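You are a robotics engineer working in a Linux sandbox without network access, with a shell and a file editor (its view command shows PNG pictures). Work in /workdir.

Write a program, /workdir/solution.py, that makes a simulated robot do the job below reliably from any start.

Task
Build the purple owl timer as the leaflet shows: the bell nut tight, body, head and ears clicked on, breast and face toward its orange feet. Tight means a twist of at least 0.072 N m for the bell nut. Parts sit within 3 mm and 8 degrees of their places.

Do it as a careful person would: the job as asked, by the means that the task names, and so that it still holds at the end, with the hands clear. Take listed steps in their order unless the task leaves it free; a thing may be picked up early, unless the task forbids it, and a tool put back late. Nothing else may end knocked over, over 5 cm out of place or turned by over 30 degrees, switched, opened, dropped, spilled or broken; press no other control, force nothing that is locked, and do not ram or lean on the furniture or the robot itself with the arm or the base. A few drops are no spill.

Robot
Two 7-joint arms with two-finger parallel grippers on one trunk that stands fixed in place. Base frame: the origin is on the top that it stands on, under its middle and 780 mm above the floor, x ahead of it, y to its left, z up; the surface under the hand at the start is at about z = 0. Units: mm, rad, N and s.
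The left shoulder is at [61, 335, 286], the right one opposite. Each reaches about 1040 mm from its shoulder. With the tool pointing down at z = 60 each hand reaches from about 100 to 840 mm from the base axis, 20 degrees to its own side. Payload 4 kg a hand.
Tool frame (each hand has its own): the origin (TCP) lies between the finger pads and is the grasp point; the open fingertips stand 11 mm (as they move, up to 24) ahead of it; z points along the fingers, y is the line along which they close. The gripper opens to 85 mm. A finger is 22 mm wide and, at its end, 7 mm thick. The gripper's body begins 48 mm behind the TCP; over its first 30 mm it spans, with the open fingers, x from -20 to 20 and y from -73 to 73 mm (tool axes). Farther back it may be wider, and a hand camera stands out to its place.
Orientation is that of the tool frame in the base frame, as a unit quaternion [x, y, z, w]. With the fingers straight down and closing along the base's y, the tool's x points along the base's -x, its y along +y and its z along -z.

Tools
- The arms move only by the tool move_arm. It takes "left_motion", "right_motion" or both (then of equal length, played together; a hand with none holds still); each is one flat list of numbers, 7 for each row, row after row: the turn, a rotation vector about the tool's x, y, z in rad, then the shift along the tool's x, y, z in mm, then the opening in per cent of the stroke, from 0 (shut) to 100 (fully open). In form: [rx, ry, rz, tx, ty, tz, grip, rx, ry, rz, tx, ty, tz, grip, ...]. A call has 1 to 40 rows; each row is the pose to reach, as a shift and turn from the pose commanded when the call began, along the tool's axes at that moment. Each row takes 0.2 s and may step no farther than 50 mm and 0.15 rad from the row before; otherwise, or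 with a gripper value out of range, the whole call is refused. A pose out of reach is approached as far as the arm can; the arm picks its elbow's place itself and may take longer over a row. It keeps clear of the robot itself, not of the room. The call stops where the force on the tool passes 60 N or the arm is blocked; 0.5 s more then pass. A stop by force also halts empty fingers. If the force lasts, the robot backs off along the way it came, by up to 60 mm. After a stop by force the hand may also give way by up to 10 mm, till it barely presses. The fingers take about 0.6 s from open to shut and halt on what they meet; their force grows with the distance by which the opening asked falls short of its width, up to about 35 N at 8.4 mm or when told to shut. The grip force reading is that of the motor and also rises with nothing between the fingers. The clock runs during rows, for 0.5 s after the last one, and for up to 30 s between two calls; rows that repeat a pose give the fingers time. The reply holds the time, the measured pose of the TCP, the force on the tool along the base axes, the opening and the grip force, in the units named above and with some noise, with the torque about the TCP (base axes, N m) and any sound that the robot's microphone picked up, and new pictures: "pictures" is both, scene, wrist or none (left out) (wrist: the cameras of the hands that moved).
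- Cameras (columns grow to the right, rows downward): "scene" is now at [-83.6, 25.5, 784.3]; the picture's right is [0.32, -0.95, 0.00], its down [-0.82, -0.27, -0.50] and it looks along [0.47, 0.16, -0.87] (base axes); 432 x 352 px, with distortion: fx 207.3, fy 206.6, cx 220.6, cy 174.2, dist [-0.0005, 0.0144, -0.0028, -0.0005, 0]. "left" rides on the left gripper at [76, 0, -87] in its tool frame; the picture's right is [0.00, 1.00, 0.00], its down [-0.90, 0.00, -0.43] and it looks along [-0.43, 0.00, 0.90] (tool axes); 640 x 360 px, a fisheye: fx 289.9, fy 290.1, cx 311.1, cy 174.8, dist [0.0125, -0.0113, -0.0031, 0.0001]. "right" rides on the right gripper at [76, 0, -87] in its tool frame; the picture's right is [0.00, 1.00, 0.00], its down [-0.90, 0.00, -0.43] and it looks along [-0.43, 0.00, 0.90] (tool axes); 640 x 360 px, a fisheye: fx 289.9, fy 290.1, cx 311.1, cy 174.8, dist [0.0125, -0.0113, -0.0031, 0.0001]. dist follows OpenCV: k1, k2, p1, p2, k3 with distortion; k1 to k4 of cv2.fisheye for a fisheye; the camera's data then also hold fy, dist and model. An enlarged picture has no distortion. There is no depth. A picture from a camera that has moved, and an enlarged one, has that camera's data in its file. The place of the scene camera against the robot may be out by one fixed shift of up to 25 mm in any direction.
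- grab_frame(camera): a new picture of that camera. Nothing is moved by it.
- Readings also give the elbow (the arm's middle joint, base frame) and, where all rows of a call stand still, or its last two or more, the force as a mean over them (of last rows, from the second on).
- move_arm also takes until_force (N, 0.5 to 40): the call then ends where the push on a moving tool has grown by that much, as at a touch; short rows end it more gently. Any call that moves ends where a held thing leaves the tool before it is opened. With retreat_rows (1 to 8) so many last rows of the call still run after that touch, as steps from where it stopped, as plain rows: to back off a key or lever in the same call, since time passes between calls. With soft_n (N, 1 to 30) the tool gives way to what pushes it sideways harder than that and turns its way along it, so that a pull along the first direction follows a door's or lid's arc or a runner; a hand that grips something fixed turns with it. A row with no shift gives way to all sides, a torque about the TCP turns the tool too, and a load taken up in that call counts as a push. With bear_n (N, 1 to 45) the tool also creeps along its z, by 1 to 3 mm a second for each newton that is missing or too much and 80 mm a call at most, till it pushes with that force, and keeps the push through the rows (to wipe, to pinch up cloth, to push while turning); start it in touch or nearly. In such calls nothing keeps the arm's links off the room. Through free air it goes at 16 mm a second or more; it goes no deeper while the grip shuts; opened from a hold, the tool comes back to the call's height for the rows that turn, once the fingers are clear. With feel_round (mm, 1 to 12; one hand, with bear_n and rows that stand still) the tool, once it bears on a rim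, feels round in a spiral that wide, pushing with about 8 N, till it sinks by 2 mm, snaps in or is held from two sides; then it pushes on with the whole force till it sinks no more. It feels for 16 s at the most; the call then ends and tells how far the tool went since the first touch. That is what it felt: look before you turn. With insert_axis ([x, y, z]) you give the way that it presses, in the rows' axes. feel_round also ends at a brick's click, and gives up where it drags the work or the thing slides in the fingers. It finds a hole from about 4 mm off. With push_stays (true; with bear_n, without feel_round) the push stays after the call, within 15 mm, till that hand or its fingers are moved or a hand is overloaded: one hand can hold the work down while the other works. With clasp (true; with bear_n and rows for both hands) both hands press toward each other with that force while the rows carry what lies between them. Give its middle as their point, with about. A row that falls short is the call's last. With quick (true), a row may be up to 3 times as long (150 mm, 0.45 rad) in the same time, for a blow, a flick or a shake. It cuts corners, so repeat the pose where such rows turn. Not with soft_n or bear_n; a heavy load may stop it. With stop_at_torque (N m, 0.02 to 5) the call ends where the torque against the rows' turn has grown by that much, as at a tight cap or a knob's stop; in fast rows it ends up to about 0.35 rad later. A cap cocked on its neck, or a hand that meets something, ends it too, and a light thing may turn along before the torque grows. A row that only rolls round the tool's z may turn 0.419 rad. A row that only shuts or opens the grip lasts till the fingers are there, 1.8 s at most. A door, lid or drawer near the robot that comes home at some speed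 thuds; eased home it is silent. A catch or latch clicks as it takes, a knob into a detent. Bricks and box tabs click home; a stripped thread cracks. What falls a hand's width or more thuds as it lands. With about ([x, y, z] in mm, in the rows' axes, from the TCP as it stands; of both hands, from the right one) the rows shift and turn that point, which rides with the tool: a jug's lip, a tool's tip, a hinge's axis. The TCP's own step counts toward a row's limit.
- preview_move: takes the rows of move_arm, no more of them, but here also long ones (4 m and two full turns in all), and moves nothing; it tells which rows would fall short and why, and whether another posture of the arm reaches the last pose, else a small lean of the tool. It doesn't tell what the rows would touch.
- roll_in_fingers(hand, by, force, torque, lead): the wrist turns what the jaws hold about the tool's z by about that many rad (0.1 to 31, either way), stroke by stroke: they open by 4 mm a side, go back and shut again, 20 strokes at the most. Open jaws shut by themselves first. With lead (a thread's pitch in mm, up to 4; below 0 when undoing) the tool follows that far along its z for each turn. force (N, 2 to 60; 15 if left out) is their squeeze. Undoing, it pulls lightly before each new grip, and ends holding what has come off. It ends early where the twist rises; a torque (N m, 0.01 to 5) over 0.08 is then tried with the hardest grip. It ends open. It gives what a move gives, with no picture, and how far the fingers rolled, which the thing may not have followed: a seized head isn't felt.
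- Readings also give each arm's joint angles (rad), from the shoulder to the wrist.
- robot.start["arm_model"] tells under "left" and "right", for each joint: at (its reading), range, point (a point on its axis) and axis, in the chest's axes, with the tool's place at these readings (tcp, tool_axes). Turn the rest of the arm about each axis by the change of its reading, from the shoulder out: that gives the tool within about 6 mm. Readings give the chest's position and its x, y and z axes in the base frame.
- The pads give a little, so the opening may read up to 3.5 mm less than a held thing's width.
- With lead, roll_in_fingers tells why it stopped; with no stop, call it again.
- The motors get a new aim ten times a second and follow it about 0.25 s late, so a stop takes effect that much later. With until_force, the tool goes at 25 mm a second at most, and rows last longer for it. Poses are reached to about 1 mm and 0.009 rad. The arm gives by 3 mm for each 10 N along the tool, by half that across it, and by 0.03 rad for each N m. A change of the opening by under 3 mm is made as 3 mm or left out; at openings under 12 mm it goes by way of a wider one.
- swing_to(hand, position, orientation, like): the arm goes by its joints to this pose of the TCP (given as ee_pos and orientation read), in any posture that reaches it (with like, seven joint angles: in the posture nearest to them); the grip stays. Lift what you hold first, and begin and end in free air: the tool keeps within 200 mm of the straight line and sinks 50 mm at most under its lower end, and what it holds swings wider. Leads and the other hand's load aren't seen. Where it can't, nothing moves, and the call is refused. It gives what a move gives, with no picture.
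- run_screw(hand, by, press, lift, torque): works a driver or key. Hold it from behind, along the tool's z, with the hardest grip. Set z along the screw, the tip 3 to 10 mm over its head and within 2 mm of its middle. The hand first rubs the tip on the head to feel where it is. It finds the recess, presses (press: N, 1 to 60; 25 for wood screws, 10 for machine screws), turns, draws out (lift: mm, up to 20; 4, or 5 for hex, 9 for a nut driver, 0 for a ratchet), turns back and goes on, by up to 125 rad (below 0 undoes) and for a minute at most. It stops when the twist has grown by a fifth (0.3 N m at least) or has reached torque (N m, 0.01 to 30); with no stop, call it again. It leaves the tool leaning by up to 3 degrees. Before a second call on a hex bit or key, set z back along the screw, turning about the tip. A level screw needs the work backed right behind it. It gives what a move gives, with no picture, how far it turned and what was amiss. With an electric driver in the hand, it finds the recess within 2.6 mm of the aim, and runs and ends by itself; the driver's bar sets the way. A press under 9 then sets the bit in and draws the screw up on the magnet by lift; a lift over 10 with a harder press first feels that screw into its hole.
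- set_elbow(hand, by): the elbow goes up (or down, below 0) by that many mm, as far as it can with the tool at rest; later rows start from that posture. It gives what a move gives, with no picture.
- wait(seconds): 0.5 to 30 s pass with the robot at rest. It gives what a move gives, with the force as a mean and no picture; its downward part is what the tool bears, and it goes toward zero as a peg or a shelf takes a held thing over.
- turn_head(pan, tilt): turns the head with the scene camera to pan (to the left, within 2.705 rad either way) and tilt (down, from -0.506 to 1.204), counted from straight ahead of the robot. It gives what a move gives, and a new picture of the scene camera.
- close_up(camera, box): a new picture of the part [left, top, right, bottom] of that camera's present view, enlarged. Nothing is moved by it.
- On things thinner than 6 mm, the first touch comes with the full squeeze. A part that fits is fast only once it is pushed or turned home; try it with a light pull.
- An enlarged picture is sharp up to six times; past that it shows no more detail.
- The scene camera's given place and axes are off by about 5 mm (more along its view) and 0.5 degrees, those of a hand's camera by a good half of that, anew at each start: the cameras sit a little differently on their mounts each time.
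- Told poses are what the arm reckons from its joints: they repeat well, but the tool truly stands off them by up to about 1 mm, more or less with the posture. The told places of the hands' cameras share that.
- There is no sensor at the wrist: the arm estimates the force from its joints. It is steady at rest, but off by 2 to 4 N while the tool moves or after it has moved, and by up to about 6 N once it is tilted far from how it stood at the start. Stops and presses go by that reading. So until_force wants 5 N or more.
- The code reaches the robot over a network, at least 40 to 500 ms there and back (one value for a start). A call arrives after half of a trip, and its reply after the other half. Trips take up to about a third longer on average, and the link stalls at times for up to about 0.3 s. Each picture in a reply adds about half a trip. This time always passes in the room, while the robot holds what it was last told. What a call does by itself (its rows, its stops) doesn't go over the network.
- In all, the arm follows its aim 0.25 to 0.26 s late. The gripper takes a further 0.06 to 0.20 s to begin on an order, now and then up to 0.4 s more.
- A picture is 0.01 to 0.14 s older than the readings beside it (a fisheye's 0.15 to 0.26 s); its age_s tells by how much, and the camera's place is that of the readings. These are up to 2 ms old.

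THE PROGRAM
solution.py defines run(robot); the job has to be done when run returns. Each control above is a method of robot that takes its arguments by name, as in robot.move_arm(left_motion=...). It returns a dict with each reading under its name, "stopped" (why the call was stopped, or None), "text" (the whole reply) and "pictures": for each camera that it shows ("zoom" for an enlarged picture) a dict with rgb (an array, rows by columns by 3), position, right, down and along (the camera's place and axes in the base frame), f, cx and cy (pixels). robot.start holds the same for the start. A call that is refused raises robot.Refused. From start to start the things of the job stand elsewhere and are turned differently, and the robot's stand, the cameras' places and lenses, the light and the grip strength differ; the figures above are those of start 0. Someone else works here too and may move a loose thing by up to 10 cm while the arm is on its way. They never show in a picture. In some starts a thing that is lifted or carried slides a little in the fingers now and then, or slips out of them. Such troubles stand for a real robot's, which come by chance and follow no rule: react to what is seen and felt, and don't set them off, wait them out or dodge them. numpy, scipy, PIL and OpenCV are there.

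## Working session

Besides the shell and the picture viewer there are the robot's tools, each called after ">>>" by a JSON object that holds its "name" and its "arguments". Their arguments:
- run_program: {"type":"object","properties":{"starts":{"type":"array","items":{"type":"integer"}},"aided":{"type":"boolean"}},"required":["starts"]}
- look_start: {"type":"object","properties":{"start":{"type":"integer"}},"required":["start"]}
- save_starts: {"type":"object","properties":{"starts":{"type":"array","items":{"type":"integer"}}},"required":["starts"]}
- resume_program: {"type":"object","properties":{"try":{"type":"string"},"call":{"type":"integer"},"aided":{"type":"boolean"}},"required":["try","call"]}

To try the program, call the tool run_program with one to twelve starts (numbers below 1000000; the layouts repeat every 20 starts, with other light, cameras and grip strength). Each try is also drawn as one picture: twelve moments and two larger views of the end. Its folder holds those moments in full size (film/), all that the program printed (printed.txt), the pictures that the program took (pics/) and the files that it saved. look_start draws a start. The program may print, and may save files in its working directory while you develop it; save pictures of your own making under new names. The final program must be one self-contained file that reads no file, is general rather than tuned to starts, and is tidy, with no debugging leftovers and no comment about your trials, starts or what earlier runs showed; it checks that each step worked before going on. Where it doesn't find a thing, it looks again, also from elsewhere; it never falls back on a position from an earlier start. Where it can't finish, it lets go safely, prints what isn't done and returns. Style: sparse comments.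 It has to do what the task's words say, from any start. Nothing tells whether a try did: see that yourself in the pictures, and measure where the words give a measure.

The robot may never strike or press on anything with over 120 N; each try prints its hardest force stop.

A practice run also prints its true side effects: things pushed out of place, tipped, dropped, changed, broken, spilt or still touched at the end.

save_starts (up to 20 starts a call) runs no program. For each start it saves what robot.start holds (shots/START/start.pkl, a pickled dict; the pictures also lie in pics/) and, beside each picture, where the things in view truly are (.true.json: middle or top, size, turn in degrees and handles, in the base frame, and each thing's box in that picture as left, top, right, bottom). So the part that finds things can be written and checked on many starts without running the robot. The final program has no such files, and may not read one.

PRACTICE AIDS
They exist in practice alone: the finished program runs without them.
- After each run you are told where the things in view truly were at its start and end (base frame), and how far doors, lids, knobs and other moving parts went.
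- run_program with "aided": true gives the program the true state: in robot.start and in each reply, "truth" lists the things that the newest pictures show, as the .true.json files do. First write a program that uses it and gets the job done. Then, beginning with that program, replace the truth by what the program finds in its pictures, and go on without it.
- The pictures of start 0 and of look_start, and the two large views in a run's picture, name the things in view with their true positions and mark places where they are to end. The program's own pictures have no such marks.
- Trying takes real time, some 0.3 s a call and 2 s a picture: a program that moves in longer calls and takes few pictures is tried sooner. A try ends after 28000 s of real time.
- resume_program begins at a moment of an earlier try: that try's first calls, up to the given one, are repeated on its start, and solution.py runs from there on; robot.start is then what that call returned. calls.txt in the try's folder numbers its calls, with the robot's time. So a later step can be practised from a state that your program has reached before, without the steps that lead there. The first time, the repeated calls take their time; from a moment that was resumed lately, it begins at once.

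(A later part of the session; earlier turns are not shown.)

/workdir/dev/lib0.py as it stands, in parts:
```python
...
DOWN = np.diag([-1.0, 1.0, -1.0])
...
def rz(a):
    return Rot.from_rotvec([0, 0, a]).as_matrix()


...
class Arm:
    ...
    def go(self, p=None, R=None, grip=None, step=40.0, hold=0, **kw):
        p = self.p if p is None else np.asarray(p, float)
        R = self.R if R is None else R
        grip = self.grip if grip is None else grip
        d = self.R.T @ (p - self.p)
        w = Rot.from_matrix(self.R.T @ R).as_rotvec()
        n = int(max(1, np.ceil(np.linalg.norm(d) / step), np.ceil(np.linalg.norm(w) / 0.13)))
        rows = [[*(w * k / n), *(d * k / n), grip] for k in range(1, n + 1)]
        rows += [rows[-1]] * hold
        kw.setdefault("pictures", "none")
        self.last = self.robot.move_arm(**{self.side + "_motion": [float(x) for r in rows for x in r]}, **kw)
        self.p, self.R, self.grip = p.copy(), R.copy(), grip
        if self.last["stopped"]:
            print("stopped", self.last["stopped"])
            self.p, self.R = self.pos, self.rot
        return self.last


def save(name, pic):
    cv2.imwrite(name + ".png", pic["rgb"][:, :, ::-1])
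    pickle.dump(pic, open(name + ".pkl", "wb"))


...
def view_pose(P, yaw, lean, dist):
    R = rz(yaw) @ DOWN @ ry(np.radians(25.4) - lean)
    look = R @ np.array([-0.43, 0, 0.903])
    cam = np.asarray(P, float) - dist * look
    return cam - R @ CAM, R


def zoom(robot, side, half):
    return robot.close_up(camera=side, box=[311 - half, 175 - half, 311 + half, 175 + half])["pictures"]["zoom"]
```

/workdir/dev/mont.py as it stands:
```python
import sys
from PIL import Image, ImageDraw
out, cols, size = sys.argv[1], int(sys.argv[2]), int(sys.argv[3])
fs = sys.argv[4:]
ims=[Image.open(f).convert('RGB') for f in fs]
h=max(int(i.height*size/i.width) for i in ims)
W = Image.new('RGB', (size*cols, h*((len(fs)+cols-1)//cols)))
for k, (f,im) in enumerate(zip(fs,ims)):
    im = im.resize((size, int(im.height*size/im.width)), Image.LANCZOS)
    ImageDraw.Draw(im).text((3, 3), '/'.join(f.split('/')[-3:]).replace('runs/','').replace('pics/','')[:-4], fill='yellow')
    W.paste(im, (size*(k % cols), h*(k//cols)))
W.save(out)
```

View /workdir/pics/m1.png

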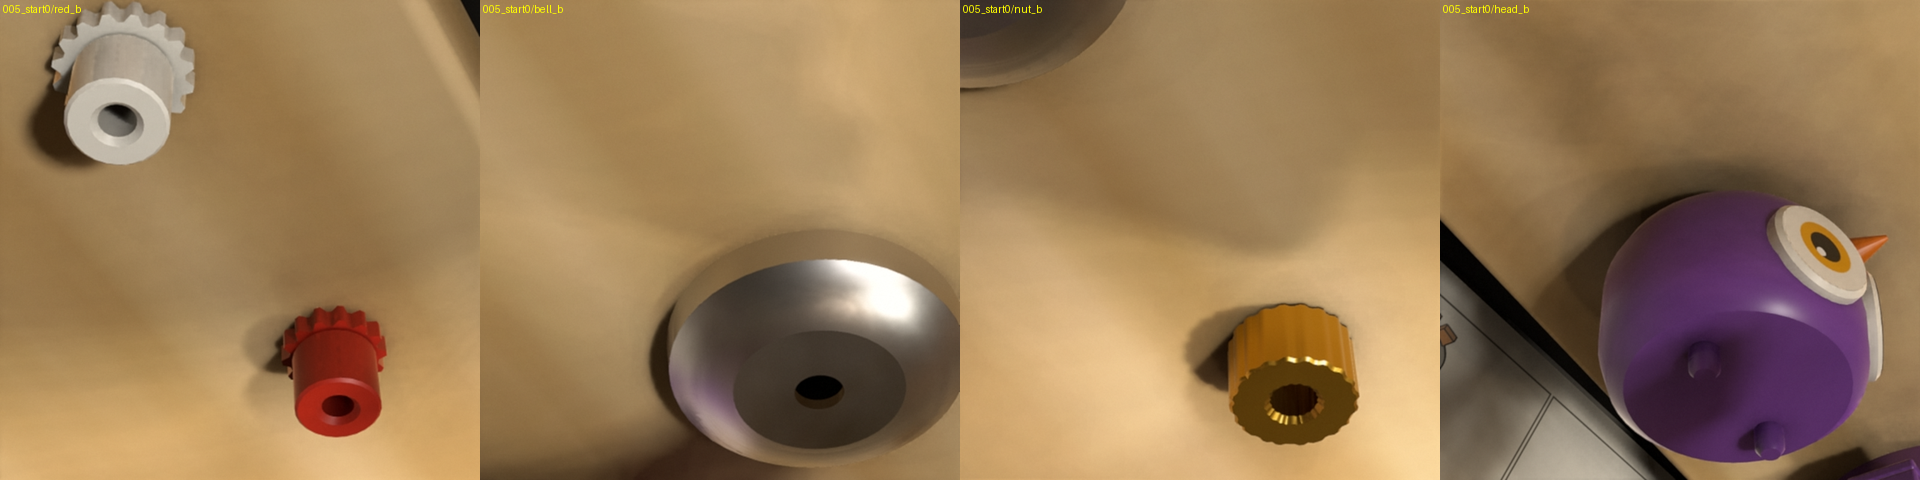

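```bash
cd /workdir; python3 - <<'E'
s=open('dev/lib0.py').read()
s=s.replace('''        if self.last["stopped"]:
            print("stopped", self.last["stopped"])
''','''        if self.last["stopped"] or np.linalg.norm(self.pos - p) > 2.5:
            print("stopped", self.last["stopped"], self.pos - p, self.last["text"].split("\\n")[0])
''')
open('dev/lib0.py','w').write(s)
E
cat dev/lib0.py > solution.py; cat >> solution.py <<'E'

def run(robot):
    L, R = Arm(robot, "left"), Arm(robot, "right")
    L.go([400, 520, 330])
    R.go([300, 0, 250], grip=100)
    def shot(A, name, P, yaw, lean, dist, half):
        p, Q = view_pose(P, np.radians(yaw), np.radians(lean), dist)
        A.go(p, Q, hold=1)
        z = zoom(robot, A.side, half)
        z["tcp"], z["R"], z["side"] = A.pos, A.rot, A.side
        print(name, yaw, lean, (A.pos - p).round(1), Rot.from_matrix(Q.T @ A.rot).as_rotvec().round(4))
        save("%s_%s_%d_%d" % (name, A.side[0], yaw, lean), z)
    B = [345, 62, 70]
    for yaw, lean, d in [(0, 25, 190), (0, 0, 200), (0, 55, 210), (35, 24, 280), (-45, 25, 190), (-90, 25, 190), (-90, 5, 200), (-135, 25, 200), (-180, 25, 200)]:
        shot(R, "base", B, yaw, lean, d, 85 * 190 // d)
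    R.go([300, 0, 200], rz(-1.5) @ DOWN)
    for name, P, h in [("wing", [385, -33, 59], 54), ("ear", [305, -43, 46], 54), ("bridge", [215, -73, 42], 54), ("barrel", [205, 12, 43], 54)]:
        shot(R, name, P, -90, 25, 170, h)
        shot(R, name, P, -90, 62, 210, h)
    R.go([300, 0, 200], rz(0) @ DOWN)
    for name, P, d, h in [("gold", [195, 222, 43], 160, 54), ("white", [195, 277, 43], 160, 54), ("red", [195, 332, 43], 160, 54), ("bell", [275, 247, 41], 160, 54), ("nut", [275, 327, 42], 160, 54)]:
        shot(R, name, P, 60, 30, d, h)
        shot(R, name, P, 60, 62, 200, h)
    shot(R, "head", [376, 176, 58], 10, 62, 210, 70)
    shot(R, "body", [375, 297, 66], 30, 62, 210, 85)
    R.go([300, 0, 250], DOWN)
    R.go([300, -200, 300], DOWN)
    L.go([400, 330, 250], rz(-np.pi / 2) @ DOWN)
    for name, P, d, h in [("body", [375, 297, 66], 200, 90), ("head", [376, 176, 58], 190, 70), ("bell", [275, 247, 41], 170, 54), ("nut", [275, 327, 42], 170, 54)]:
        shot(L, name, P, -90, 0, d, h)
        shot(L, name, P, -150, 25, d, h)
    for yaw, lean, d in [(-90, 25, 190), (-90, 0, 200), (-135, 24, 280), (-180, 25, 190), (-225, 25, 190), (-270, 25, 190), (-270, 5, 200), (-315, 25, 200)]:
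        shot(L, "base", B, yaw, lean, d, 85 * 190 // d)
E
```

```text
(no output)
```

>>> {"name": "run_program", "arguments": {"starts": [0], "aided": true}}

```text
start 0: the program ran to its end; ended at 127 s after 97 calls; force stops 0; side effects: none; picture: runs/006_start0/film.png
truly, at the start (base frame, mm): gold gear middle [195.0, 222.0, 43.0], turned -90.0 degrees; white gear middle [195.0, 277.0, 43.0], turned -90.0 degrees; red gear middle [195.0, 332.0, 43.0], turned -90.0 degrees; spring barrel middle [205.0, 12.0, 43.0], turned -90.0 degrees; gear bridge middle [215.0, -73.0, 42.0], turned -90.0 degrees; timer bell middle [275.0, 247.0, 41.0], turned -90.0 degrees; owl wing middle [385.0, -93.0, 59.0], turned -90.0 degrees; owl wing middle [385.0, -33.0, 59.0], turned -90.0 degrees; bell nut middle [275.0, 327.0, 42.0], turned -90.0 degrees; owl body middle [375.0, 297.0, 66.0], turned -90.0 degrees; owl head middle [376.0, 176.0, 58.0], turned -90.0 degrees; ear tuft middle [305.0, -43.0, 46.0], turned -90.0 degrees; ear tuft middle [305.0, -95.0, 46.0], turned -90.0 degrees; salt spout flap middle [471.0, -221.0, 137.0], turned to -0.0 degrees (shut 0.0, open 55.0); timer base middle [339.0, 62.0, 66.0], turned -90.0 degrees; salt canister middle [486.0, -218.0, 68.0], turned -43.0 degrees
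truly, at the end (base frame, mm): gold gear middle [195.0, 222.0, 43.0], turned -90.0 degrees; white gear middle [195.0, 277.0, 43.0], turned -90.0 degrees; red gear middle [195.0, 332.0, 43.0], turned -90.0 degrees; spring barrel middle [205.0, 12.0, 43.0], turned -90.0 degrees; gear bridge middle [215.0, -73.0, 42.0], turned -90.0 degrees; timer bell middle [275.0, 247.0, 41.0], turned -90.0 degrees; owl wing middle [385.0, -93.0, 59.0], turned -90.0 degrees; owl wing middle [385.0, -33.0, 59.0], turned -90.0 degrees; bell nut middle [275.0, 327.0, 42.0], turned -90.0 degrees; owl body middle [375.0, 297.0, 66.0], turned -90.0 degrees; owl head middle [376.0, 176.0, 58.0], turned -90.0 degrees; ear tuft middle [305.0, -43.0, 46.0], turned -90.0 degrees; ear tuft middle [305.0, -95.0, 46.0], turned -90.0 degrees; timer base middle [339.0, 62.0, 66.0], turned -90.0 degrees; maple block middle [295.0, 122.0, 23.0], turned -90.0 degrees; owl leaflet middle [557.0, 119.0, 133.0], turned -87.0 degrees
truly, parts that move: salt spout flap turns from 0 (shut) to 55 (open) degrees: -0 at the start, -0 to -0 on the way, -0 at the end
e 0 0 [0.1 0.2 0.3] [ 0.0009  0.0001 -0.0039]
base 0 55 [-0.5 -0.1  0.1] [0.    0.001 0.   ]
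base 35 24 [ 0.  -0.1  0.6] [-0.0009 -0.0016 -0.0029]
base -45 25 [ 0.2 -0.3 -0. ] [ 0.0075  0.0007 -0.0032]
base -90 25 [-0.5  0.7 -0.2] [ 0.     -0.0013 -0.0028]
base -90 5 [-0.4  0.1  0.1] [ 0.0023 -0.0006  0.0033]
base -135 25 [-0.5  0.1  0.3] [-0.0023 -0.0014 -0.0005]
base -180 25 [-0.2  0.4  0. ] [0.004 0.001 0.   ]
wing -90 25 [ 0.4 -0.4 -0.4] [ 0.0014 -0.0027 -0.0028]
wing -90 62 [-0.5  0.3 -0.3] [ 0.004   0.002  -0.0013]
ear -90 25 [-0.2  0.2 -0.5] [ 0.0028  0.0015 -0.0028]
ear -90 62 [ 0.4  0.1 -0.6] [ 0.0036  0.0016 -0.0027]
bridge -90 25 [-0.2  0.2 -0.4] [ 0.0028  0.0015 -0.0028]
bridge -90 62 [-0.5  0.3  0.3] [ 0.     -0.0029  0.    ]
barrel -90 25 [ 0.1 -0.5 -0.3] [ 0.0014 -0.0027  0.    ]
barrel -90 62 [-0.1  0.3 -0.6] [ 0.0027  0.0016 -0.0054]
gold 60 30 [-0.6  0.6 -0.6] [-0.0043 -0.0006 -0.0053]
gold 60 62 [-0.5 -0.4 -0.1] [-0.0017  0.0018 -0.002 ]
white 60 30 [-0.3 -0.   0.2] [-0.0014 -0.0014 -0.001 ]
white 60 62 [-0.4 -0.   0. ] [-0.0033  0.0008 -0.0015]
stopped None [-19.08348688 -63.42306448   6.62771781] t: 60.1
red 60 30 [-19.1 -63.4   6.6] [-7.000e-04 -3.131e-01  3.000e-04]
stopped None [14.11741152 -6.21742159 -4.78146693] t: 61.2
red 60 62 [14.1 -6.2 -4.8] [3.000e-04 2.437e-01 2.000e-04]
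bell 60 30 [ 0.  -0.1 -1.2] [-0.0069  0.0001 -0.0025]
bell 60 62 [-0.2  0.6 -0.4] [-0.0028  0.0024  0.0031]
nut 60 30 [-0.4  0.2 -1.3] [-0.0053  0.0011 -0.0036]
nut 60 62 [-0.2  0.7  0.1] [-0.0038  0.0041  0.0034]
head 10 62 [-0.1  0.4 -0.4] [-0.0023  0.0038 -0.0081]
body 30 62 [-0.4  0.5 -0.8] [-0.0025  0.0045  0.0008]
body -90 0 [-0.4  0.2 -0. ] [-0.0051  0.0031  0.0032]
body -150 25 [ 0.1  0.1 -0.2] [-0.0031  0.0046 -0.0003]
head -90 0 [-0.5  0.4 -0. ] [-0.0003  0.0045  0.0014]
head -150 25 [-0.   0.4  0.4] [-0.0021  0.0007  0.0016]
bell -90 0 [0.  0.4 0.2] [-0.0011  0.0003 -0.0017]
bell -150 25 [0.8 0.8 0.5] [-0.0031  0.0046 -0.0003]
nut -90 0 [0.1 0.4 0.8] [-0.0011  0.0003 -0.0017]
nut -150 25 [0.6 0.6 0.5] [-0.0001  0.0013 -0.0022]
base -90 25 [0.3 0.2 0.5] [-0.0014  0.0001 -0.0014]
base -90 0 [-0.6  0.4  0.1] [-0.0008 -0.0055 -0.0031]
base -135 24 [0.2 0.6 0.2] [-0.0033  0.0045  0.0013]
base -180 25 [-0.7  0.8 -0.1] [-0.002  0.003  0.002]
base -225 25 [0.4 0.4 0.9] [ 0.0004 -0.0007  0.0005]
base -270 25 [0.5 1.2 0.8] [ 0.0028  0.0043 -0.0028]
base -270 5 [-0.1  0.3 -0.2] [-0.0003 -0.0004  0.0014]
base -315 25 [0.5 0.3 0.5] [ 0.0006  0.0019 -0.0005]
```

```bash
cd /workdir; d=runs/006_start0; python3 dev/mont.py pics/m1.png 4 480 $d/{wing,ear,bridge,barrel}_r_-90_62.png $d/{gold,white,bell,nut}_r_60_62.png $d/head_r_10_62.png $d/body_r_30_62.png $d/base_r_0_55.png $d/bell_l_-150_25.png
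```

```text
(no output)
```

View /workdir/pics/m1.png

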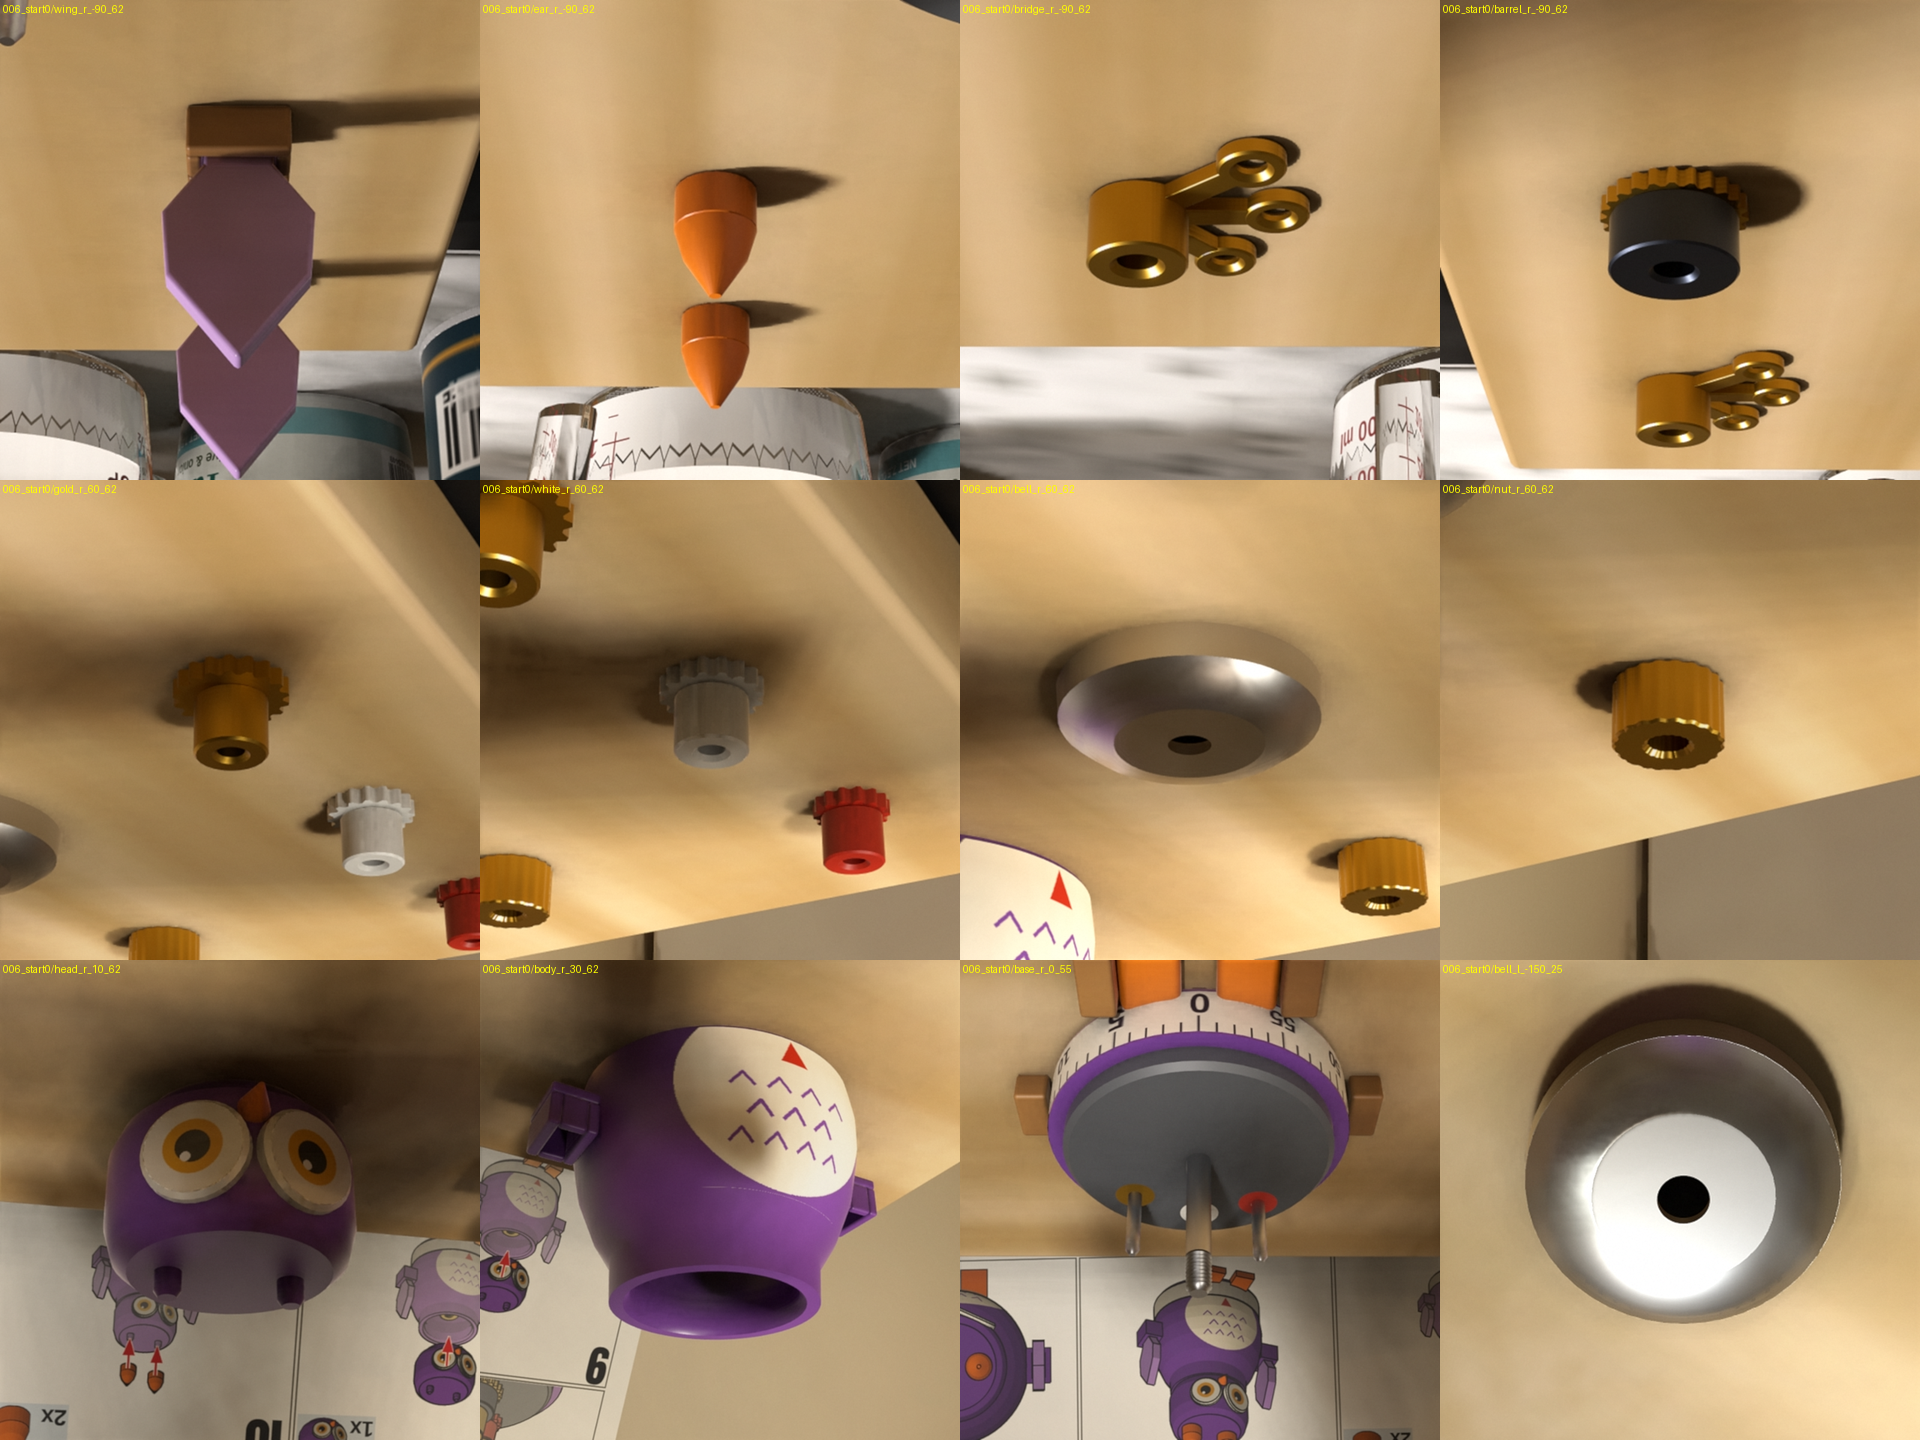

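```bash
cd /workdir; cat > dev/v0.py <<'E'
import pickle, glob, numpy as np, cv2
from scipy.spatial.transform import Rotation as Rot
from scipy.optimize import least_squares
from scipy import ndimage as ndi
class View:
    def __init__(s, pic, fix=np.zeros(6)):
        s.pic = pic; s.rgb = pic['rgb']; s.f, s.c = pic['f'], np.array([pic['cx'], pic['cy']])
        s.R0 = Rot.from_matrix(np.stack([pic['right'], pic['down'], pic['along']], 1)).as_matrix(); s.p0 = np.array(pic['position'], float)
        s.set(fix)
        g = np.log(cv2.GaussianBlur(s.rgb.astype(np.float32), (0, 0), 0.8) + 15)
        s.feat = np.dstack([0.6*g.mean(2), g[..., 0]-g[..., 1], g[..., 1]-g[..., 2]])
    def set(s, fix):
        s.R = s.R0 @ Rot.from_rotvec(fix[:3]).as_matrix(); s.p = s.p0 + s.R0 @ fix[3:]
    def px(s, P):
        q = (np.asarray(P, float) - s.p) @ s.R
        return s.c + s.f*q[..., :2]/q[..., 2:]
    def ray(s, uv):
        q = (np.asarray(uv, float) - s.c)/s.f
        return np.concatenate([q, np.ones_like(q[..., :1])], -1) @ s.R.T
    def hit(s, uv, z):
        d = s.ray(uv); return s.p + d*((z - s.p[2])/d[..., 2:])
    def edges(s, P, T, reach):
        uv = s.px(P); t = s.px(P+0.05*T) - uv; t /= np.linalg.norm(t, axis=1, keepdims=True)+1e-12
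        n = np.stack([t[:, 1], -t[:, 0]], 1)
        o = np.arange(-reach-2, reach+2.01, 0.5)
        q = (uv[:, None] + o[None, :, None]*n[:, None]).astype(np.float32)
        pr = cv2.remap(s.feat, q[..., 0], q[..., 1], cv2.INTER_LINEAR, borderMode=cv2.BORDER_REPLICATE)
        g = np.linalg.norm(pr[:, 4:]-pr[:, :-4], axis=2); o = o[2:-2]
        k = np.clip(np.argmax(g*np.exp(-0.5*(o/reach)**2), 1), 1, len(o)-2); i = np.arange(len(k))
        a, b, c = g[i, k-1], g[i, k], g[i, k+1]
        d = o[k] + 0.5*np.clip(0.5*(a-c)/np.minimum(a-2*b+c, -1e-6), -1, 1)
        return uv + d[:, None]*n, n, np.minimum(b/0.12, 1)
def circle(c, r, n=48, a0=0, a1=2*np.pi):
    a = np.linspace(a0, a1, n, endpoint=False); z = 0*a
    return np.asarray(c)+r*np.stack([np.cos(a), np.sin(a), z], 1), np.stack([-np.sin(a), np.cos(a), z], 1)
def load(f): return pickle.load(open(f, 'rb'))
E
cat > dev/cal0.py <<'E'
import sys; sys.path.insert(0,'dev')
from v0 import *
np.set_printoptions(precision=3, suppress=True, linewidth=150)
out={}
for side in 'rl':
    fs = sorted(glob.glob(f'runs/006_start0/base_{side}_*.pkl'))
    V = [View(load(f)) for f in fs]
    X = np.array([[364.3,78.3,56],[369,62,56],[360.5,44.5,56]])
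    obs=[]
    for v in V:
        im=cv2.GaussianBlur(v.rgb.astype(np.float32),(0,0),1)+5
        R,G,B=im[...,0],im[...,1],im[...,2]
        ms=[(R/G>2.2)&(R/B>2.2),(B>120)&(R/B<1.4)&(G/B>0.9),(R/B>2.5)&(R/G<1.7)]
        o=[]
        for m,x in zip(ms,X):
            u=v.px(x); yy,xx=np.indices(m.shape); m=m&(np.hypot(xx-u[0],yy-u[1])<50)
            l,n=ndi.label(m); k=1+np.argmax(ndi.sum(m,l,range(1,n+1))); c=np.argwhere(l==k)[:,::-1]
            h=cv2.convexHull(c.astype(np.int32)); M=cv2.moments(h); o.append([M['m10']/M['m00'],M['m01']/M['m00']])
        obs.append(o)
    obs=np.array(obs)
    def res(p):
        r=[]
        for v,o in zip(V,obs):
            v.set(p[:6]); r.append((v.px(p[6:].reshape(3,3))-o).ravel())
        return np.concatenate(r+[p[:3]/0.01,p[3:6]/5])
    s=least_squares(res,np.r_[np.zeros(6),X.ravel()],loss='soft_l1'); p=s.x
    print(side,p[:6],p[6:].reshape(3,3))
    # edge fit: discs + plate rim + purple rim
    q=np.r_[p[:6],p[6:].reshape(3,3)[:,:2].ravel(),p[8],5.25,345,62,33.5,38,-4]
    def model(q):
        cs=[circle([q[6+2*i],q[7+2*i],q[12]],q[13]) for i in range(3)]+[circle([q[14],q[15],q[12]],q[16],96)]
        return np.concatenate([c[0] for c in cs]),np.concatenate([c[1] for c in cs])
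    for reach in (6,4,3,2,2):
        P,T=model(q); E=[]
        for v in V: v.set(q[:6]); E.append(v.edges(P,T,reach))
        def res(q):
            P,T=model(q); r=[]
            for v,(u,n,w) in zip(V,E):
                v.set(q[:6]); r.append(((v.px(P)-u)*n).sum(1)*w)
            return np.concatenate(r+[q[:3]/0.01,q[3:6]/5])
        q=least_squares(res,q,loss='cauchy',f_scale=0.7).x
    print(q)
    c=q[14:16]; print('rel',q[6:12].reshape(3,2)-c)
    P,T=model(q)
    for f,v in zip(fs,V):
        v.set(q[:6]); u,n,w=v.edges(P,T,3)
        s=least_squares(lambda d:((v.px(P+[d[0],d[1],0])-u)*n).sum(1)*w,[0,0],loss='cauchy',f_scale=0.7)
        print(f[-16:],s.x,np.median(abs(s.fun)))
    out[side]=q[:6]
pickle.dump(out,open('dev/fix006.pkl','wb'))
E
python3 dev/cal0.py
```

```text
r [-0.001 -0.001  0.003  1.315  0.847 -0.64 ] [[363.118  77.821  59.614]
 [367.928  61.637  59.35 ]
 [359.526  45.387  59.573]]
[ -0.002   0.002  -0.036   0.651   0.403  -4.785 362.843  78.877 368.307  63.154 360.471  45.599  59.107   5.267 344.531  62.243  34.259  38.
  -4.   ]
rel [[ 18.312  16.634]
 [ 23.775   0.911]
 [ 15.94  -16.643]]
se_r_-135_25.pkl [-0.171  0.145] 0.5506493117163825
se_r_-180_25.pkl [-0.049 -0.023] 0.542928754974918
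ase_r_-45_25.pkl [0.036 0.   ] 0.7027417299137135
ase_r_-90_25.pkl [0.004 0.138] 0.6502648177749077
base_r_-90_5.pkl [ 0.122 -0.065] 0.29595995015444654
0/base_r_0_0.pkl [-0.002 -0.   ] 0.3994524242926131
/base_r_0_25.pkl [-0.264 -0.206] 0.8519044967107818
/base_r_0_55.pkl [0.285 0.027] 0.7460686866690402
base_r_35_24.pkl [-0.033 -0.044] 0.7967416892113222
l [ 0.003  0.003  0.001 -0.88   3.551 -1.493] [[363.886  77.675  56.537]
 [368.755  61.294  55.614]
 [360.591  44.314  56.534]]
[  0.001  -0.002  -0.003   0.251   3.193   4.17  363.18   77.377 368.158  61.859 360.065  44.917  57.806   5.149 344.207  61.531  32.817  38.
  -4.   ]
rel [[ 18.973  15.846]
 [ 23.951   0.328]
 [ 15.858 -16.614]]
se_l_-135_24.pkl [0.016 0.004] 0.39381993215087535
se_l_-180_25.pkl [0.166 0.053] 0.3539746325882715
se_l_-225_25.pkl [-0.172 -0.155] 0.3520137821652995
se_l_-270_25.pkl [-0.038 -0.107] 0.4579269072296655
ase_l_-270_5.pkl [0.031 0.09 ] 0.4136716320104876
se_l_-315_25.pkl [0.31  0.136] 0.5229260643428519
base_l_-90_0.pkl [-0.002  0.047] 0.4195051172224511
ase_l_-90_25.pkl [-0.097 -0.163] 0.47361132136454653
```

```bash
cd /workdir; python3 - <<'E'
s=open('dev/cal0.py').read()
s=s.replace("+[circle([q[14],q[15],q[12]],q[16],96)]","").replace("(6,4,3,2,2)","(6,4,3,2)").replace("c=q[14:16]; print('rel',q[6:12].reshape(3,2)-c)","")
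s=s.replace("    out[side]=q[:6]\n","""    out[side]=q[:6]
    for v in V: v.set(q[:6])
    import matplotlib; matplotlib.use('Agg')
""").replace("    import matplotlib; matplotlib.use('Agg')\n","")
open('dev/cal0.py','w').write(s)
E
python3 dev/cal0.py; python3 -c "import matplotlib; print(matplotlib.__version__)"; python3 -c "import numba" ; python3 -c "import sklearn"; python3 -c "import torch"; python3 -c "import skimage"
```

```text
r [-0.001 -0.001  0.003  1.315  0.847 -0.64 ] [[363.118  77.821  59.614]
 [367.928  61.637  59.35 ]
 [359.526  45.387  59.573]]
[ -0.001   0.003  -0.03    0.559   0.558   0.681 362.391  78.338 367.639  63.009 359.95   45.992  59.701   5.135 345.     62.     33.5    38.
  -4.   ]
se_r_-135_25.pkl [-0.144  0.137] 0.29729738517514254
se_r_-180_25.pkl [ 0.021 -0.027] 0.21965070634192826
ase_r_-45_25.pkl [ 0.091 -0.058] 0.33139097259679795
ase_r_-90_25.pkl [0.009 0.085] 0.47201525693846214
base_r_-90_5.pkl [ 0.093 -0.076] 0.3389012542943041
0/base_r_0_0.pkl [-0.01   0.011] 0.3962435954153265
/base_r_0_25.pkl [-0.301 -0.209] 0.39513473826417755
/base_r_0_55.pkl [0.152 0.081] 0.3959511678836932
base_r_35_24.pkl [-0.013 -0.047] 0.5084716756010725
l [ 0.003  0.003  0.001 -0.88   3.551 -1.493] [[363.886  77.675  56.537]
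 [368.755  61.294  55.614]
 [360.591  44.314  56.534]]
[  0.003  -0.001   0.003  -0.048   3.69   -0.047 363.652  77.576 368.659  61.727 360.321  44.486  57.625   5.255 345.     62.     33.5    38.
  -4.   ]
se_l_-135_24.pkl [0.02  0.006] 0.2643280179155517
se_l_-180_25.pkl [0.181 0.08 ] 0.297115425403534
se_l_-225_25.pkl [-0.168 -0.164] 0.282028869452688
se_l_-270_25.pkl [-0.057 -0.117] 0.32215432882902517
ase_l_-270_5.pkl [0.051 0.116] 0.4000119121764697
se_l_-315_25.pkl [0.276 0.146] 0.38295912496557427
base_l_-90_0.pkl [-0.007  0.063] 0.3218900601835289
ase_l_-90_25.pkl [-0.096 -0.156] 0.31645740974613745Traceback (most recent call last):
  File "<string>", line 1, in <module>
    import matplotlib; print(matplotlib.__version__)
    ^^^^^^^^^^^^^^^^^
ModuleNotFoundError: No module named 'matplotlib'
Traceback (most recent call last):
  File "<string>", line 1, in <module>
    import numba
ModuleNotFoundError: No module named 'numba'
Traceback (most recent call last):
  File "<string>", line 1, in <module>
    import sklearn
ModuleNotFoundError: No module named 'sklearn'
Traceback (most recent call last):
  File "<string>", line 1, in <module>
    import torch
ModuleNotFoundError: No module named 'torch'
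Traceback (most recent call last):
  File "<string>", line 1, in <module>
    import skimage
ModuleNotFoundError: No module named 'skimage'
```

```bash
cd /workdir; cat dev/lib0.py > solution.py; cat >> solution.py <<'E'

def run(robot):
    L, R = Arm(robot, "left"), Arm(robot, "right")
    L.go([400, 520, 330])
    for A, yaw in ((R, 0), (L, -2.5)):
        if A is L:
            L.go([400, 330, 250], rz(-np.pi / 2) @ DOWN)
        A.go([260, 140, 200], rz(yaw) @ DOWN)
        A.go([260, 140, 100])
        for g, box in ((100, [140, 150, 480, 330]), (60, [190, 150, 430, 300]), (25, [230, 140, 390, 290]), (0, [240, 140, 380, 280])):
            r = A.go(grip=g, hold=3)
            z = robot.close_up(camera=A.side, box=box)["pictures"]["zoom"]
            z["tcp"], z["R"], z["side"], z["w"] = A.pos, A.rot, A.side, A.width
            save("fin_%s_%d" % (A.side[0], g), z)
            print(g, A.width)
        for g in (0, 50, 100):
            A.go([260, 140, 66 if g < 100 else 54], grip=g, hold=2)
            r = A.go(A.p - [0, 0, 12], step=0.5, until_force=6)
            print(g, A.pos, A.force, A.width)
            r = robot.wait(seconds=0.5); A.last = r
            print("  ", A.pos, A.force)
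            A.go([260, 140, 75])
        A.go([260, 140, 250])
        if A is R:
            R.go([300, -200, 300], DOWN)
E
```

```text
(no output)
```

>>> {"name": "run_program", "arguments": {"starts": [0], "aided": true}}

```text
start 0: the program ran to its end; ended at 82 s after 49 calls; force stops 0; side effects: none; picture: runs/007_start0/film.png
truly, at the start (base frame, mm): gold gear middle [195.0, 222.0, 43.0], turned -90.0 degrees; white gear middle [195.0, 277.0, 43.0], turned -90.0 degrees; red gear middle [195.0, 332.0, 43.0], turned -90.0 degrees; spring barrel middle [205.0, 12.0, 43.0], turned -90.0 degrees; gear bridge middle [215.0, -73.0, 42.0], turned -90.0 degrees; timer bell middle [275.0, 247.0, 41.0], turned -90.0 degrees; owl wing middle [385.0, -93.0, 59.0], turned -90.0 degrees; owl wing middle [385.0, -33.0, 59.0], turned -90.0 degrees; bell nut middle [275.0, 327.0, 42.0], turned -90.0 degrees; owl body middle [375.0, 297.0, 66.0], turned -90.0 degrees; owl head middle [376.0, 176.0, 58.0], turned -90.0 degrees; ear tuft middle [305.0, -43.0, 46.0], turned -90.0 degrees; ear tuft middle [305.0, -95.0, 46.0], turned -90.0 degrees; salt spout flap middle [471.0, -221.0, 137.0], turned to -0.0 degrees (shut 0.0, open 55.0); timer base middle [339.0, 62.0, 66.0], turned -90.0 degrees; salt canister middle [486.0, -218.0, 68.0], turned -43.0 degrees
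truly, at the end (base frame, mm): gold gear middle [195.0, 222.0, 43.0], turned -90.0 degrees; white gear middle [195.0, 277.0, 43.0], turned -90.0 degrees; red gear middle [195.0, 332.0, 43.0], turned -90.0 degrees; spring barrel middle [205.0, 12.0, 43.0], turned -90.0 degrees; gear bridge middle [215.0, -73.0, 42.0], turned -90.0 degrees; timer bell middle [275.0, 247.0, 41.0], turned -90.0 degrees; owl wing middle [385.0, -93.0, 59.0], turned -90.0 degrees; owl wing middle [385.0, -33.0, 59.0], turned -90.0 degrees; bell nut middle [275.0, 327.0, 42.0], turned -90.0 degrees; owl body middle [375.0, 297.0, 66.0], turned -90.0 degrees; owl head middle [376.0, 176.0, 58.0], turned -90.0 degrees; ear tuft middle [305.0, -43.0, 46.0], turned -90.0 degrees; ear tuft middle [305.0, -95.0, 46.0], turned -90.0 degrees; timer base middle [339.0, 62.0, 66.0], turned -90.0 degrees; maple block middle [295.0, 122.0, 23.0], turned -90.0 degrees; salt spout flap middle [471.0, -221.0, 137.0], turned to -0.0 degrees (shut 0.0, open 55.0)
truly, parts that move: salt spout flap turns from 0 (shut) to 55 (open) degrees: -0 at the start, -0 to -0 on the way, -0 at the end
100 85.1
60 51.1
25 21.2
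0 0.0
stopped stopped in row 19 (right hand): the force on the tool changed by as much as was asked; the commanded pose now lies on the row's line, as far along as the tool got [-0.6 -0.2  6. ] t: 20.1
0 [259.4 139.8  60. ] [1.2 1.8 2.3] 0.0
   [259.5 140.   60. ] [1.3 2.1 1.8]
stopped stopped in row 23 (right hand): the force on the tool changed by as much as was asked; the commanded pose now lies on the row's line, as far along as the tool got [0.6 0.5 4.4] t: 28.4
50 [260.6 140.5  58.4] [1.5 0.9 1.4] 42.8
   [260.6 140.6  58.4] [1.6 1.  0.9]
stopped stopped in row 22 (right hand): the force on the tool changed by as much as was asked; the commanded pose now lies on the row's line, as far along as the tool got [-0.1 -0.4  5. ] t: 36.6
100 [259.9 139.6  47. ] [0.8 1.2 2.9] 85.1
   [259.9 139.7  47. ] [0.9 1.3 2.6]
100 85.1
60 51.1
25 21.2
0 0.0
stopped stopped in row 14 (left hand): the force on the tool changed by as much as was asked; the commanded pose now lies on the row's line, as far along as the tool got [-0.1  0.3  6. ] t: 62.4
0 [259.9 140.3  60. ] [-0.4  0.5  0.7] 0.0
   [260.  140.1  60. ] [-0.3  0.3  0.5]
stopped stopped in row 21 (left hand): the force on the tool changed by as much as was asked; the commanded pose now lies on the row's line, as far along as the tool got [0.2 0.  4.2] t: 70.4
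50 [260.2 140.   58.2] [-1.2  0.2  1. ] 42.5
   [260.2 140.   58.2] [-1.1  0.   0.9]
stopped stopped in row 19 (left hand): the force on the tool changed by as much as was asked; the commanded pose now lies on the row's line, as far along as the tool got [-0.3  0.1  4.8] t: 78.1
100 [259.7 140.1  46.8] [-1.2 -0.7  1.8] 85.1
   [259.7 140.1  46.8] [-1.4 -0.7  1.9]
```

```bash
cd /workdir; d=runs/007_start0; cat $d/printed.txt; python3 dev/mont.py pics/m1.png 3 640 $d/fin_r_{100,60,25,0}.png $d/fin_l_{100,25}.png
```

```text
100 85.1
60 51.1
25 21.2
0 0.0
stopped stopped in row 19 (right hand): the force on the tool changed by as much as was asked; the commanded pose now lies on the row's line, as far along as the tool got [-0.6 -0.2  6. ] t: 20.1
0 [259.4 139.8  60. ] [1.2 1.8 2.3] 0.0
   [259.5 140.   60. ] [1.3 2.1 1.8]
stopped stopped in row 23 (right hand): the force on the tool changed by as much as was asked; the commanded pose now lies on the row's line, as far along as the tool got [0.6 0.5 4.4] t: 28.4
50 [260.6 140.5  58.4] [1.5 0.9 1.4] 42.8
   [260.6 140.6  58.4] [1.6 1.  0.9]
stopped stopped in row 22 (right hand): the force on the tool changed by as much as was asked; the commanded pose now lies on the row's line, as far along as the tool got [-0.1 -0.4  5. ] t: 36.6
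100 [259.9 139.6  47. ] [0.8 1.2 2.9] 85.1
   [259.9 139.7  47. ] [0.9 1.3 2.6]
100 85.1
60 51.1
25 21.2
0 0.0
stopped stopped in row 14 (left hand): the force on the tool changed by as much as was asked; the commanded pose now lies on the row's line, as far along as the tool got [-0.1  0.3  6. ] t: 62.4
0 [259.9 140.3  60. ] [-0.4  0.5  0.7] 0.0
   [260.  140.1  60. ] [-0.3  0.3  0.5]
stopped stopped in row 21 (left hand): the force on the tool changed by as much as was asked; the commanded pose now lies on the row's line, as far along as the tool got [0.2 0.  4.2] t: 70.4
50 [260.2 140.   58.2] [-1.2  0.2  1. ] 42.5
   [260.2 140.   58.2] [-1.1  0.   0.9]
stopped stopped in row 19 (left hand): the force on the tool changed by as much as was asked; the commanded pose now lies on the row's line, as far along as the tool got [-0.3  0.1  4.8] t: 78.1
100 [259.7 140.1  46.8] [-1.2 -0.7  1.8] 85.1
   [259.7 140.1  46.8] [-1.4 -0.7  1.9]
```

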